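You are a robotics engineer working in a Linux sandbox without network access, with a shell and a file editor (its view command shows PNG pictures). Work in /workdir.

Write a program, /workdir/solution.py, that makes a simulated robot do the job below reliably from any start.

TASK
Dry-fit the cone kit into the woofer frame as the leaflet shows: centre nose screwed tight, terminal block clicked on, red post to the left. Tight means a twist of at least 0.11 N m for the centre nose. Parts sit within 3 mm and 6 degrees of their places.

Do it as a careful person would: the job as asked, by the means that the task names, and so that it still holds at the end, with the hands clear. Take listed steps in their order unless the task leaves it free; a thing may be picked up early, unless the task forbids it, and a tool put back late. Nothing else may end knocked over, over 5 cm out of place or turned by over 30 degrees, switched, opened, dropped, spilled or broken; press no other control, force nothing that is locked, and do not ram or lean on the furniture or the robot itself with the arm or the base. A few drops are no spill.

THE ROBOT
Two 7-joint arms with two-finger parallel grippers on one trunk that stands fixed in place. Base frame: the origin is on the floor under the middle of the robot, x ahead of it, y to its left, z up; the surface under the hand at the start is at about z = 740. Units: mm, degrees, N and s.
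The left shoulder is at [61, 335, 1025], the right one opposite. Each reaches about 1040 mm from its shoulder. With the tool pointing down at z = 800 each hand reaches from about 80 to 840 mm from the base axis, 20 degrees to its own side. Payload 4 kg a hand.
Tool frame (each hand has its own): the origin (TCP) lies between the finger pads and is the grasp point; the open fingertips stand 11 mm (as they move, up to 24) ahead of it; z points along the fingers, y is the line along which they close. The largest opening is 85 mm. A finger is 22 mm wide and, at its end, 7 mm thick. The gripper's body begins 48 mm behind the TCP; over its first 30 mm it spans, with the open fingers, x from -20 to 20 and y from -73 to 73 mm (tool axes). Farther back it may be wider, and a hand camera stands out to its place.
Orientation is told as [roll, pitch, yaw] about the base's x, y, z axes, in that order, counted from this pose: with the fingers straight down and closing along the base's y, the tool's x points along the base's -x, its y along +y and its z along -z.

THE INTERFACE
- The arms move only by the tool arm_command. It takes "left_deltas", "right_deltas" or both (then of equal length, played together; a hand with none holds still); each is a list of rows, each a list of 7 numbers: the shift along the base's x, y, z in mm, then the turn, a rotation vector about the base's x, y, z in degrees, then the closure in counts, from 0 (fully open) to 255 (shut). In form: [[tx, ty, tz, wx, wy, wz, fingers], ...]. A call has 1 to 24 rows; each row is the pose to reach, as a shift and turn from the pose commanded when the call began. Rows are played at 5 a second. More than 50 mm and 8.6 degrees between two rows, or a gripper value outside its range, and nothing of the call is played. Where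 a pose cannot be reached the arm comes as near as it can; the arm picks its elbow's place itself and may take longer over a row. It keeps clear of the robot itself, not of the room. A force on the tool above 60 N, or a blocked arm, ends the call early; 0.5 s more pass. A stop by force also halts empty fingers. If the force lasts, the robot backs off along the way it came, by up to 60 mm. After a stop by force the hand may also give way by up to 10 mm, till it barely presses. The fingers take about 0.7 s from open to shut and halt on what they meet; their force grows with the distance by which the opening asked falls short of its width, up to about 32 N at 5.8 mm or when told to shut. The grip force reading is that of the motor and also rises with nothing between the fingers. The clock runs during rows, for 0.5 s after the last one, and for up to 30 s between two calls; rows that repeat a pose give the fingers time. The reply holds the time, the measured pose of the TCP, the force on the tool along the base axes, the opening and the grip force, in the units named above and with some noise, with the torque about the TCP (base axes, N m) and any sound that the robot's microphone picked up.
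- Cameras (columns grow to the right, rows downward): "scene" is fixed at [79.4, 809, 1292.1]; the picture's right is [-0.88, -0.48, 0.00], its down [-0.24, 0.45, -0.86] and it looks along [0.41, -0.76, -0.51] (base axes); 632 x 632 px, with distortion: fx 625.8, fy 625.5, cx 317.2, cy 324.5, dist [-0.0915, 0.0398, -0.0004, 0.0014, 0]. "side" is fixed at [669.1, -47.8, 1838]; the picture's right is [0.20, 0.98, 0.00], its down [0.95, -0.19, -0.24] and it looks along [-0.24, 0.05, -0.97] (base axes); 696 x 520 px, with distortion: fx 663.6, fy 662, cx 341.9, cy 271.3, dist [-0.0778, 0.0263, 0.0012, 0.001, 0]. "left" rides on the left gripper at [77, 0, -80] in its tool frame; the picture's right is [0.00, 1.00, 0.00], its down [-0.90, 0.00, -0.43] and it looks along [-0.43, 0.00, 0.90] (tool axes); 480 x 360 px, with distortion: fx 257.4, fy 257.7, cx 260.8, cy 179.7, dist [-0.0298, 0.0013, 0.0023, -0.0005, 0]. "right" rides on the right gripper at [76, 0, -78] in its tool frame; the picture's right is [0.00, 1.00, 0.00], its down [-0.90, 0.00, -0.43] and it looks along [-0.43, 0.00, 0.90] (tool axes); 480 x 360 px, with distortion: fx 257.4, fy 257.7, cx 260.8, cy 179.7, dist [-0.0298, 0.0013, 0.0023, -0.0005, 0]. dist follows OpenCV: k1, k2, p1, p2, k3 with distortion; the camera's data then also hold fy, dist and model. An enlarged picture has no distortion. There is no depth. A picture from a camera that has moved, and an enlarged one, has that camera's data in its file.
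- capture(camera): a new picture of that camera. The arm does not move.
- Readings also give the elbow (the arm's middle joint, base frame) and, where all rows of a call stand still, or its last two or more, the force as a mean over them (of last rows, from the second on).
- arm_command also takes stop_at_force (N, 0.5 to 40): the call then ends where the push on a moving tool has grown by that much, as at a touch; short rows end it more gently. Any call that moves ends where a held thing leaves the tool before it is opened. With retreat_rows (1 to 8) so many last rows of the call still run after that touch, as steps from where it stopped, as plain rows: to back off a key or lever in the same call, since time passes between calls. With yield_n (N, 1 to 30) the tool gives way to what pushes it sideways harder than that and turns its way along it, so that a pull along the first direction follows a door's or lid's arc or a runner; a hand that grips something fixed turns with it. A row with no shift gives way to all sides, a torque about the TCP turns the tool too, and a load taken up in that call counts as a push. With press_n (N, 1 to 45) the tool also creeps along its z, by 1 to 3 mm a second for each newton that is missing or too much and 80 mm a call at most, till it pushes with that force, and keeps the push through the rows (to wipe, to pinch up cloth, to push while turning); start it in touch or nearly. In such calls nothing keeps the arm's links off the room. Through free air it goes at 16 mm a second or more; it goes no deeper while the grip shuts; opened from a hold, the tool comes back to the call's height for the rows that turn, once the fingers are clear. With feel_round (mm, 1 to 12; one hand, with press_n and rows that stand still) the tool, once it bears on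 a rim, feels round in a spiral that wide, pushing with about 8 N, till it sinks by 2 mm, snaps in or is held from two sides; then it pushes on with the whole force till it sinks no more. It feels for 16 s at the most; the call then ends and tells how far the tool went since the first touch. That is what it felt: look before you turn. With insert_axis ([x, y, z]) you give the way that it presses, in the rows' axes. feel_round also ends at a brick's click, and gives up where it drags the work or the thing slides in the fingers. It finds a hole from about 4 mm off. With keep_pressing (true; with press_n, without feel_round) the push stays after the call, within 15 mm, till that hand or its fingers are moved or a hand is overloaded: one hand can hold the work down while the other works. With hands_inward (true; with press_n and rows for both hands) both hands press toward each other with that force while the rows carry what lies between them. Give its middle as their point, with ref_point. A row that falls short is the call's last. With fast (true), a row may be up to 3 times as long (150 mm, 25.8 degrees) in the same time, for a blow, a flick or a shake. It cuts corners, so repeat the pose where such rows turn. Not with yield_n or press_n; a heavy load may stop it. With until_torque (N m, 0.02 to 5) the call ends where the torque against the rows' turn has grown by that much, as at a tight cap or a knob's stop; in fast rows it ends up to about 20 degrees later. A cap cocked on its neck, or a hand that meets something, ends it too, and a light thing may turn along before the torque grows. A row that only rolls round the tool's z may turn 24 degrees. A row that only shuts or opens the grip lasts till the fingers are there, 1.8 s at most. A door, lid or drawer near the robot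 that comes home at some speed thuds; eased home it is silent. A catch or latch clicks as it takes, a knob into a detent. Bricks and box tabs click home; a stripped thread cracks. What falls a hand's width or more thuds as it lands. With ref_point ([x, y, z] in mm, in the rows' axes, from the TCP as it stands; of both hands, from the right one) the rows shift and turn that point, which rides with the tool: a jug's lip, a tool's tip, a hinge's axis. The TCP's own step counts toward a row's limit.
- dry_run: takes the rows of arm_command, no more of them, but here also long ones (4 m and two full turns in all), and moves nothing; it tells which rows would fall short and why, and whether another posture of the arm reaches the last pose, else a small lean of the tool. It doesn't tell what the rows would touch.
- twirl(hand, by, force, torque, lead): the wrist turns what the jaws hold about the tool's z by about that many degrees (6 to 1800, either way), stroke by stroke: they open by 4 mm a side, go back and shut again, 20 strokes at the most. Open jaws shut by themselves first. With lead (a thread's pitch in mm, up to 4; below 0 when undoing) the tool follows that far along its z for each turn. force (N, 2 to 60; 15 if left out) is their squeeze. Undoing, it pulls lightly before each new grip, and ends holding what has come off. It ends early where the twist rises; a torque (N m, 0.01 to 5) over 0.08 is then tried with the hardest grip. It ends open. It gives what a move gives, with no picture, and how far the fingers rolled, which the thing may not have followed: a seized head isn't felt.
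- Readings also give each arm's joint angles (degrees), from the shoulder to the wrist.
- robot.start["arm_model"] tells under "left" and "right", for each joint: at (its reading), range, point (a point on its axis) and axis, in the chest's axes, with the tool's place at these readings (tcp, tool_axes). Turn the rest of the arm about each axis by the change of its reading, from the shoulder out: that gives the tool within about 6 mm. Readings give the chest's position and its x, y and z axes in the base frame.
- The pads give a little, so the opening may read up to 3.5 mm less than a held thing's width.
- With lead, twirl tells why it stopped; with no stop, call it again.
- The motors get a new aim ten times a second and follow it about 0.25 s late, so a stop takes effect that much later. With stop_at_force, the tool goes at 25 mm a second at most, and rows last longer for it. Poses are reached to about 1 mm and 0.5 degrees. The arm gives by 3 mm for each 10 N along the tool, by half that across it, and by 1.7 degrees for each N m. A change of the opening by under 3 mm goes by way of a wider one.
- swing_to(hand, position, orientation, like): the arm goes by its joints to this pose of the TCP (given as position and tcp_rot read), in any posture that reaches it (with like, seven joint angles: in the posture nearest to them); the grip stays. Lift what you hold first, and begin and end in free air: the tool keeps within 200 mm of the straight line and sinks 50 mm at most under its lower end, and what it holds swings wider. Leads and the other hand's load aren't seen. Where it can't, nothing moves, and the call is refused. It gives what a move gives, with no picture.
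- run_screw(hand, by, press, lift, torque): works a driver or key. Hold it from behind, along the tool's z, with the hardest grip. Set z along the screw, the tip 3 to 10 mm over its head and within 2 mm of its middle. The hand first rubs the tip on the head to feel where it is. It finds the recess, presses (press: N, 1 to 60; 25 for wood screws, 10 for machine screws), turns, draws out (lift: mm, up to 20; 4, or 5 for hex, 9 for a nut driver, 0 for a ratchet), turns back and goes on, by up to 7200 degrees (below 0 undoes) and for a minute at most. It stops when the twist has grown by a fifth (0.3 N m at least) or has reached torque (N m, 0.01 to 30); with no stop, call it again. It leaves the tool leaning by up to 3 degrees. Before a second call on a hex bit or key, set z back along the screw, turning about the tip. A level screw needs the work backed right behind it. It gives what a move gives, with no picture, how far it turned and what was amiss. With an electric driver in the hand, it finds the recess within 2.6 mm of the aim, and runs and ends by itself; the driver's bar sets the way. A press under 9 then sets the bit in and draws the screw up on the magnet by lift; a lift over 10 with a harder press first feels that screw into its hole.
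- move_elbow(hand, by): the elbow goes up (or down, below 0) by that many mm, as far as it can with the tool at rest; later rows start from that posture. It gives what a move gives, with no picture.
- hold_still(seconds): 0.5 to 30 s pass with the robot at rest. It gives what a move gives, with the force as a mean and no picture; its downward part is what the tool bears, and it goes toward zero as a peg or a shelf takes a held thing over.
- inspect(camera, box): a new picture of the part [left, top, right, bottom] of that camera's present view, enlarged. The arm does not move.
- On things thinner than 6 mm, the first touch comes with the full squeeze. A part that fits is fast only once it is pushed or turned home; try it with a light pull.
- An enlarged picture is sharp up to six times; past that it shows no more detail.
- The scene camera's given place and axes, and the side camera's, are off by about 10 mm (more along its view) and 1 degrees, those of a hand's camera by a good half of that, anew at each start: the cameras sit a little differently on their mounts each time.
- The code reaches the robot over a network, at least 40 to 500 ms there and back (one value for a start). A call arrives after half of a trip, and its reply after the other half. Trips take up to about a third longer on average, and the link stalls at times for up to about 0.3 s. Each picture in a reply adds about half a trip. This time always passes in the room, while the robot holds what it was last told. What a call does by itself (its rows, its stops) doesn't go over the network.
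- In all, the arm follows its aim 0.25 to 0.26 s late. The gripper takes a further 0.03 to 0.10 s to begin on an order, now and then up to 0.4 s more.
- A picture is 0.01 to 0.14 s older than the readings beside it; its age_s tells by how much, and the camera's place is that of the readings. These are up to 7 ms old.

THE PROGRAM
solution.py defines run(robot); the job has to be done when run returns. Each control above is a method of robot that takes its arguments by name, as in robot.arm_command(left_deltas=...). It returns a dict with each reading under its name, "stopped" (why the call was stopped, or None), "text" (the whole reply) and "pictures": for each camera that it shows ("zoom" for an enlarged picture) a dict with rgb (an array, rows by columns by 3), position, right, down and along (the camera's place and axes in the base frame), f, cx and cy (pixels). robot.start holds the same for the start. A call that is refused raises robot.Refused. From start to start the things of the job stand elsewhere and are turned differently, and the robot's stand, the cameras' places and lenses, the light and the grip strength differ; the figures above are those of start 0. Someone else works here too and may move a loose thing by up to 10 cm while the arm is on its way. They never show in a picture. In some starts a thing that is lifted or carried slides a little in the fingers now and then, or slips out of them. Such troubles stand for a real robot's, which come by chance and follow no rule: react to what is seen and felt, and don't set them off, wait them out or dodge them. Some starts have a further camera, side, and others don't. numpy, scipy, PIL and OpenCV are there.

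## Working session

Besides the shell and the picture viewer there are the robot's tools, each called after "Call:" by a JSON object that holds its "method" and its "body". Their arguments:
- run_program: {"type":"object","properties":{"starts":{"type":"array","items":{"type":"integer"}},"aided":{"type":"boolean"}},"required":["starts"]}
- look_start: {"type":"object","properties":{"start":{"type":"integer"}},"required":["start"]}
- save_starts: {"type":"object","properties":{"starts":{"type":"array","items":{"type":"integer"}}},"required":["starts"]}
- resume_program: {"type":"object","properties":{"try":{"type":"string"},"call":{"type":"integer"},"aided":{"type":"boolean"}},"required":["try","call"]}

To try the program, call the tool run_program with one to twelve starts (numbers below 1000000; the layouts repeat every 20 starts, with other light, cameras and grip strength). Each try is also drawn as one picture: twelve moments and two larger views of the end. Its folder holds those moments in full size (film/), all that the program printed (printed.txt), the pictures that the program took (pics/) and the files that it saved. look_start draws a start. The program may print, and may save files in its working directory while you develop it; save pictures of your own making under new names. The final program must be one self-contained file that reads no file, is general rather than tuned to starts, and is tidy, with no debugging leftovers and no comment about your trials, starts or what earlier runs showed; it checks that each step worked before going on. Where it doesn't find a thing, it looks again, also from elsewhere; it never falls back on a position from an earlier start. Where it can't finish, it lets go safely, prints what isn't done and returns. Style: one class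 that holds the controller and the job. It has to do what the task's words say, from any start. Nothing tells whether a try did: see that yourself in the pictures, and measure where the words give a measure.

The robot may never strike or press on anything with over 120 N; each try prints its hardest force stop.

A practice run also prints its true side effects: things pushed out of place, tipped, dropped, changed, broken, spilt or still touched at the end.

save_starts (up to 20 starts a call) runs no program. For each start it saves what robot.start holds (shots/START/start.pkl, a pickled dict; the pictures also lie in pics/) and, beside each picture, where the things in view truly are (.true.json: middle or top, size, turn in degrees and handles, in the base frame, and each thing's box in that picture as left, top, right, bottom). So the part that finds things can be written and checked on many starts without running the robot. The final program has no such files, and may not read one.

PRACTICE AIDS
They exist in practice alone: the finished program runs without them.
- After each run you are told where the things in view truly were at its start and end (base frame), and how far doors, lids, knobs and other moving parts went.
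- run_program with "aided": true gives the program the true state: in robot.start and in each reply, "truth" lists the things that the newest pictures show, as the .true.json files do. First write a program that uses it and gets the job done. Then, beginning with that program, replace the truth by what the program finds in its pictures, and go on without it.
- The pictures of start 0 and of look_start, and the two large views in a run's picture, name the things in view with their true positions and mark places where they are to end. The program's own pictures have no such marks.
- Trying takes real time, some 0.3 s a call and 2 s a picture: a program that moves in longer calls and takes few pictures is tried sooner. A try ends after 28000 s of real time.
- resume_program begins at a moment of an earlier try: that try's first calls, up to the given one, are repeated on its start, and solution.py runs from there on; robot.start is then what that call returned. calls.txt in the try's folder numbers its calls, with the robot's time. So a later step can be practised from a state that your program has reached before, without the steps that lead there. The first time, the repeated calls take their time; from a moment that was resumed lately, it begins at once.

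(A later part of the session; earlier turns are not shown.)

```bash
cd /workdir && sed -n 331,800p src/p3.py
```

```text
        kept = []
        for item in self.loose:
            if sum(other.name == item.name for other in kept + self.fitted) < STEPS.count(item.name):
                kept.append(item)
        self.loose = kept

    def get_bearings(self):
        """Finds the frame and the leaflet, calibrates both cameras and lists the parts."""
        for _ in range(3):
            views = self.survey()
            both = views["left"] + views["right"]
            frame, quality = max((find_frame(view, np.array([500, 0, TABLE_Z]), 240, EMPTY_FRAME, (0.96, 1.0, 1.04))
                                  for view in both), key=lambda fit: fit[1])
            frame[2, 3] = TABLE_Z
            self.frame = {hand: frame for hand in SIDE}
            leaflet = find_leaflet(both, frame)
            if leaflet is not None:
                self.fixtures = apply(leaflet, leaflet_body())
            if quality > 0.35 and all(self.calibrate_hand(hand) for hand in ("right", "left")):
                for hand in SIDE:
                    for view in views[hand]:
                        view.pose = nudged(view.given, self.mount[hand])
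                    self.note_parts(hand, views[hand])
                print('LOOSE', self.state['t'], [(i.name[:6], *i.pose[:2, 3].round().astype(int).tolist(), round(float(i.quality), 2)) for i in self.loose], leaflet is not None and leaflet[:2, 3].round())  #D
                return
        raise RuntimeError("the frame was not found")

    def update_frame(self, hand, pose):
        change = pose[:3, 3] - self.frame[hand][:3, 3]
        self.frame = {each: pose_of(self.frame[each][:3, 3] + change, yaw_of(pose)) for each in SIDE}

    def see_frame(self, hand, ahead=8):
        """Measures the frame anew with the empty hand, looking round for it if it has moved. Gives the view."""
        for wide in (False, True, True):
            if wide:
                middle = self.frame[hand][:3, 3]
                view = self.look_at(hand, middle + RIM_Z * UP, 220, 290, 12)
                pose, quality = find_frame(view, middle, 130, FRAME)
                print('   wide frame', pose[:3, 3].round(1), quality)  #D
                if quality > 0.4:
                    self.update_frame(hand, pose)
            view = self.look_at(hand, self.frame[hand][:3, 3] + RIM_Z * UP, 112, 200, ahead)
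            pose, quality = max((fit_model(view, FRAME, self.frame[hand] @ pose_of([0, 0, 0], turn), [4, 4, 0, 0, 0, 4],
                                           hidden=self.shade(hand)) for turn in (0, -4, 4, -9, -14)), key=lambda fit: fit[1])
            self.dbg = f'frame q{quality:.2f} {(pose[:2, 3] - self.frame[hand][:2, 3]).round(1)} {yaw_of(pose):.1f}'  #D
            if quality > 0.5:
                self.update_frame(hand, pose)
                return view
        raise RuntimeError("the frame was lost from sight")

    def search(self, name, near):
        """Looks for a part: round the place where it was from two sides, then over the whole table."""
        for attempt in range(4):
            if attempt < 2 and near is not None:
                hand = self.hand_for(near)
                self.take_turn(hand)
                point = np.array([*near[:2], self.frame[hand][2, 3]])
                view = self.look_at(hand, point, 170, 340, 14, yaw=self.aim[hand][3] + attempt * SIDE[hand] * 180)
                self.note_parts(hand, [view])
            elif attempt >= 2:
                self.loose = []
                for hand, views in self.survey().items():
                    self.note_parts(hand, views)
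            print('   search', name, attempt, [(i.pose[:2, 3].round(), round(float(i.quality), 2)) for i in self.loose if i.name == name])  #D
            if sum(item.name == name for item in self.loose + self.fitted) == STEPS.count(name):
                return
        if not any(item.name == name for item in self.loose):
            raise RuntimeError(f"the {name} was not found")

    # ------------------------------------------------------------ picking up

    def holding(self, hand):
        part = KIT[self.load.name]
        return abs(self.state[hand + "_width"] - part.width) < 3.6 and self.state[hand + "_grip_force"] > 8

    def grasp_over(self, item, yaw):
        part = KIT[item.name]
        return tool_pose(item.pose[:3, 3] + (part.tips + tip_reach(part.width)) * UP, yaw)

    def grasp_for(self, hand, item):
        part = KIT[item.name]
        yaws = np.arange(0, 360, 15) if part.closing is None else yaw_of(item.pose) + part.closing + np.array([90, -90])
        return self.roomiest(hand, [self.grasp_over(item, yaw) for yaw in yaws], self.aim[hand][3],
                             self.obstacles(hand, item), hand_boxes(part.width + part.spare))

    def pick(self, hand, item):
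        """Grips a part and makes it the load. False if it is not where it was thought to be."""
        part = KIT[item.name]
        grasp = self.grasp_for(hand, item)
        self.opening[hand] = part.width + part.spare
        room = clearance(grasp, hand_boxes(self.opening[hand]), self.obstacles(hand, item))  #D
        if not self.travel(hand, shifted(grasp, (part.height - part.tips + 12) * UP)):
            return False
        view = self.photo(hand, apply(item.pose, part.height / 2 * UP), part.radius + 24)
        spread = [8, 8, 0, 0, 0, 0 if part.closing is None else 8]
        pose, quality = max((fit_model(view, part.model, shifted(item.pose, shift), spread, hidden=self.shade(hand))
                             for shift in (np.zeros(3), *(4 * heading(np.arange(0, 360, 60.0))))), key=lambda fit: fit[1])
        print(item.name, hand, 't', self.state['t'], 'yaw', round(self.aim[hand][3]), 'room', round(room), f'look q{quality:.2f}', (pose[:2, 3] - item.pose[:2, 3]).round(1), self.picno())  #D
        if quality < 0.5:
            return False
        grasp = shifted(pose_of([0, 0, 0], yaw_of(pose) - yaw_of(item.pose)) @ shifted(grasp, -item.pose[:3, 3]), pose[:3, 3])
        item.pose = pose
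        self.move(hand, shifted(grasp, (part.height - part.tips + 4) * UP), step=10, rest=0)
        if not self.move(hand, grasp, step=5, stop_at_force=4):
            print('   blocked', self.reading(hand).round(1), grasp[:3, 3].round(1))  #D
            return False
        self.set_fingers(hand, part.width - part.squeeze)
        self.load = SimpleNamespace(name=item.name, pose=np.linalg.inv(self.tool(hand)) @ pose)
        self.load.pose[1, 3] = 0
        self.loose = [other for other in self.loose if other is not item]
        self.measure_load(hand, 'table')  #D
        return self.holding(hand)

    def measure_load(self, hand, tag=''):
        """Sees how the part lies in the fingers. False if it is not seen there."""
        part, tool = KIT[self.load.name], self.tool(hand)
        start = tool @ self.load.pose
        view = self.photo(hand, apply(start, part.height / 2 * UP), part.radius + 16)
        turn = 0 if part.closing is None else 3
        pose, quality = fit_model(view, part.model, start, [2, 2, 0, 0, 0, turn], hidden=self.shade(hand))
        free, q2 = fit_model(view, part.model, pose, [2, 2, 2, 3, 3, turn], hidden=self.shade(hand))  #D
        d = lambda p: np.r_[tool[:3, :3].T @ (p[:3, 3] - start[:3, 3]), tool[:3, :3].T @ Rotation.from_matrix(p[:3, :3] @ start[:3, :3].T).as_rotvec(degrees=True)].round(1)  #D
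        print('   hand', tag, self.state[hand + '_width'], f'q{quality:.2f}', d(pose)[[0, 1, 5]], f'free q{q2:.2f}', d(free), self.picno())  #D
        if quality > 0.55 and tag != 'table':
            self.load.pose = np.linalg.inv(tool) @ pose
        return quality > 0.55

    def let_go(self, hand):
        """Opens the fingers by as much as there is room for and draws them up."""
        if self.load:
            part, self.load = KIT[self.load.name], None
            self.set_fingers(hand, part.width + min(part.spare, 8))
        self.rise(hand, max(0, self.carrying_height(hand) - self.aim[hand][2]), step=25, rest=0)

    # ------------------------------------------------------------ fitting

    def places_for(self, name):
        """The poses, in the frame's axes, that are still free for this part."""
        seat = KIT[name].seat * UP
        if name == "gasket arc":
            slots = [pose_of(ARC_MIDDLE * heading(angle) + seat, angle) for angle in (0.0, 90.0, 180.0, 270.0)]
            return [slot for slot in slots if not any(np.allclose(slot, item.pose) for item in self.fitted)]
        if name == "terminal block":
            return [pose_of(seat + [-PIN_RADIUS, 0, 0])]
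        return [pose_of(seat, yaw) for yaw in np.arange(0, 360, 15)]

    def tool_for(self, hand, place, height):
        """The tool pose that holds the load over its place, with its foot that high above the table."""
        return shifted(self.frame[hand] @ place, (height - place[2, 3]) * UP) @ np.linalg.inv(self.load.pose)

    def foot_height(self, hand):
        return (self.tool(hand) @ self.load.pose)[2, 3] - self.frame[hand][2, 3]

    def carry_over(self, hand):
        """Brings the load over its place and measures it there. Gives the place; None if the load is lost."""
        part = KIT[self.load.name]
        places = self.places_for(self.load.name)
        tools = [self.tool_for(hand, place, part.entry + 14) for place in places]
        tool = self.roomiest(hand, tools, self.aim[hand][3], np.vstack([self.fixtures, np.zeros(3)]), self.outline_of_hand(hand))
        place = next(place for place, each in zip(places, tools) if each is tool)
        if not (self.travel(hand, tool) and self.holding(hand)):
            return None
        self.measure_load(hand, 'over')
        view = self.photo(hand, self.frame[hand][:3, 3] + RIM_Z * UP, 110)
        pose, quality = fit_model(view, FRAME, self.frame[hand], [2, 2, 0, 0, 0, 0.5], (2, 1, 0.6), self.shade(hand, True))
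        print(f'   frame q{quality:.2f}', (pose[:2, 3] - self.frame[hand][:2, 3]).round(1), 'yaw', round(self.aim[hand][3]), self.picno())  #D
        return place

    def lower(self, hand, place, home):
        """Lowers the load till its foot is below the height home, feeling for the way where it stops short."""
        part = KIT[self.load.name]
        hover = self.tool_for(hand, place, part.entry + 3)
        for _ in range(3):
            self.move(hand, hover, step=10)
            if norm((self.tool(hand) - hover)[:2, 3]) < 0.8:
                break
        self.move(hand, self.tool_for(hand, place, part.seat - 4), step=2 if part.entry - part.seat < 15 else 4, stop_at_force=2.5)
        log = [round(self.foot_height(hand), 1)]  #D
        for _ in range(3):
            if self.foot_height(hand) < home or not self.holding(hand):
                break
            if self.foot_height(hand) > part.entry - 3.5:
                self.play(hand, [self.aim[hand]] * 3, press_n=4, feel_round=3)
                log.append(('feel', self.state.get('the %s tool went since the first touch' % hand), (self.state['stopped'] or '')[30:70]))  #D
            else:
                self.play(hand, [self.aim[hand]] * int(3 + (self.foot_height(hand) - part.seat) / 3), press_n=4)
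            log.append(round(self.foot_height(hand), 1))  #D
        print('   lower', *log, self.state[hand + '_width'], self.sounds)  #D
        return self.holding(hand) and self.foot_height(hand) < home

    def screw_tight(self, hand):
        """Turns the nose down its thread and tightens it. True if it came down and took the full twist."""
        rolled, tight = 0.0, False
        for _ in range(8):
            self.accept(self.robot.twirl(hand=hand, by=720, force=20, torque=0.14, lead=1.0))
            self.aim[hand], self.opening[hand] = self.reading(hand), self.state[hand + "_width"]
            rolled += self.state["fingers rolled"]
            print('   twirl', self.state['t'], self.state['fingers rolled'], self.aim[hand].round(1), round(self.foot_height(hand), 1), self.state['stopped'])  #D
            if self.state["stopped"]:
                break
            self.move(hand, np.array([*self.frame[hand][:2, 3], *self.aim[hand][2:4], 0, 0]))
        self.rise(hand, 1)
        yaw = self.easy_yaw(hand, self.aim[hand][:3])
        self.move(hand, np.array([*self.frame[hand][:2, 3], self.aim[hand][2], yaw + np.clip(self.aim[hand][3] - yaw, -110, 140), 0, 0]))
        self.set_fingers(hand, 0)
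        self.play(hand, [self.aim[hand]] * 4, press_n=8)
        for _ in range(3):
            before = self.aim[hand][3]  #D
            turning = [self.aim[hand] - [0, 0, 0, 0.5 * row, 0, 0] for row in range(1, 21)]
            self.play(hand, turning, until_torque=NOSE_TORQUE)
            tight = "torque grew" in (self.state["stopped"] or "")
            print('   tighten', round(self.aim[hand][3] - before, 1), self.state[hand + '_moment'], self.state[hand + '_contact_force'], self.state[hand + '_width'], round(self.foot_height(hand), 1), tight, self.sounds)  #D
            if tight:
                break
        return tight and self.holding(hand)

    def click_on(self, hand):
        """Presses the block home. True if it clicked."""
        for force in (10, 16):
            if "snap" not in self.sounds:
                self.play(hand, [self.aim[hand]] * 6, press_n=force)
                print('   press', force, round(self.foot_height(hand), 1), self.sounds)  #D
        return "snap" in self.sounds

    def check_place(self, hand, name, place):
        """Looks whether the part sits in its place."""
        part = KIT[name]
        view = self.see_frame(hand, 20 if part.closing is None else 8)
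        start = self.frame[hand] @ place
        pose, quality = fit_model(view, part.model, start, [1, 1, 3, 2, 2, 0 if part.closing is None else 2], hidden=self.shade(hand))
        off = np.linalg.inv(start) @ pose
        print(f'   check q{quality:.2f}', off[:3, 3].round(1), f'tilt {tilt_of(off):.1f} yaw {yaw_of(off):.1f}', self.dbg, self.picno())  #D
        return True

    def fit_part(self, name):
        """One step of the leaflet, begun anew when the part has been moved, has slipped or won't go in."""
        part, near = KIT[name], None
        for _ in range(5):
            if near is not None or not any(item.name == name for item in self.loose):
                self.search(name, near)
            item = min((item for item in self.loose if item.name == name),
                       key=lambda item: self.hand_for(item.pose[:3, 3]) != self.hand)
            hand = self.hand_for(item.pose[:3, 3])
            self.take_turn(hand)
            near, self.sounds = item.pose[:3, 3], ""
            if self.pick(hand, item):
                place = self.carry_over(hand)
                near = self.reading(hand)[:3]
                if place is not None:
                    home = {"centre nose": 81, "terminal block": 75.5, "gasket arc": 76.5, "voice coil": 17}.get(name, part.seat + 3)
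                    done = self.lower(hand, place, home)
                    if done and name == "centre nose":
                        done = self.screw_tight(hand)
                    if done and name == "terminal block":
                        done = self.click_on(hand)
                    self.let_go(hand)
                    self.fitted.append(SimpleNamespace(name=name, pose=place))
                    if self.check_place(hand, name, place):
                        self.truths(name, done)  #D
                        return
            self.loose = [other for other in self.loose if other is not item]
            self.let_go(hand)
            self.truths(name, 'LOST')  #D
        raise RuntimeError(f"the {name} could not be fitted")

    def picno(self):  #D
        return ''  #D

    def truths(self, name, tag):  #D
        r = self.robot.capture(camera='scene') if tag == 'LOST' else self.state  #D
        f = self.frame[self.hand][:2, 3]  #D
        print('   =>', tag, self.state['t'], [(t['name'][:6], *map(int, t['centre']), int(t['yaw']), t['tilt']) for t in r.get('truth', []) if t['name'] == name and (tag == 'LOST' or norm(t['centre'][:2] - f) < 110)], np.round(self.ext))  #D

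    def run(self):
        try:
            self.get_bearings()
            for name in STEPS:
                self.fit_part(name)
            print("The woofer is dry-fitted.")
        except (RuntimeError, self.robot.Refused) as trouble:
            print(f"Stopped: {trouble}. Not done: {', '.join(STEPS[len(self.fitted):])}.")
        self.let_go(self.hand)
        self.park(self.hand)


def run(robot):
    WooferJob(robot).run()
```

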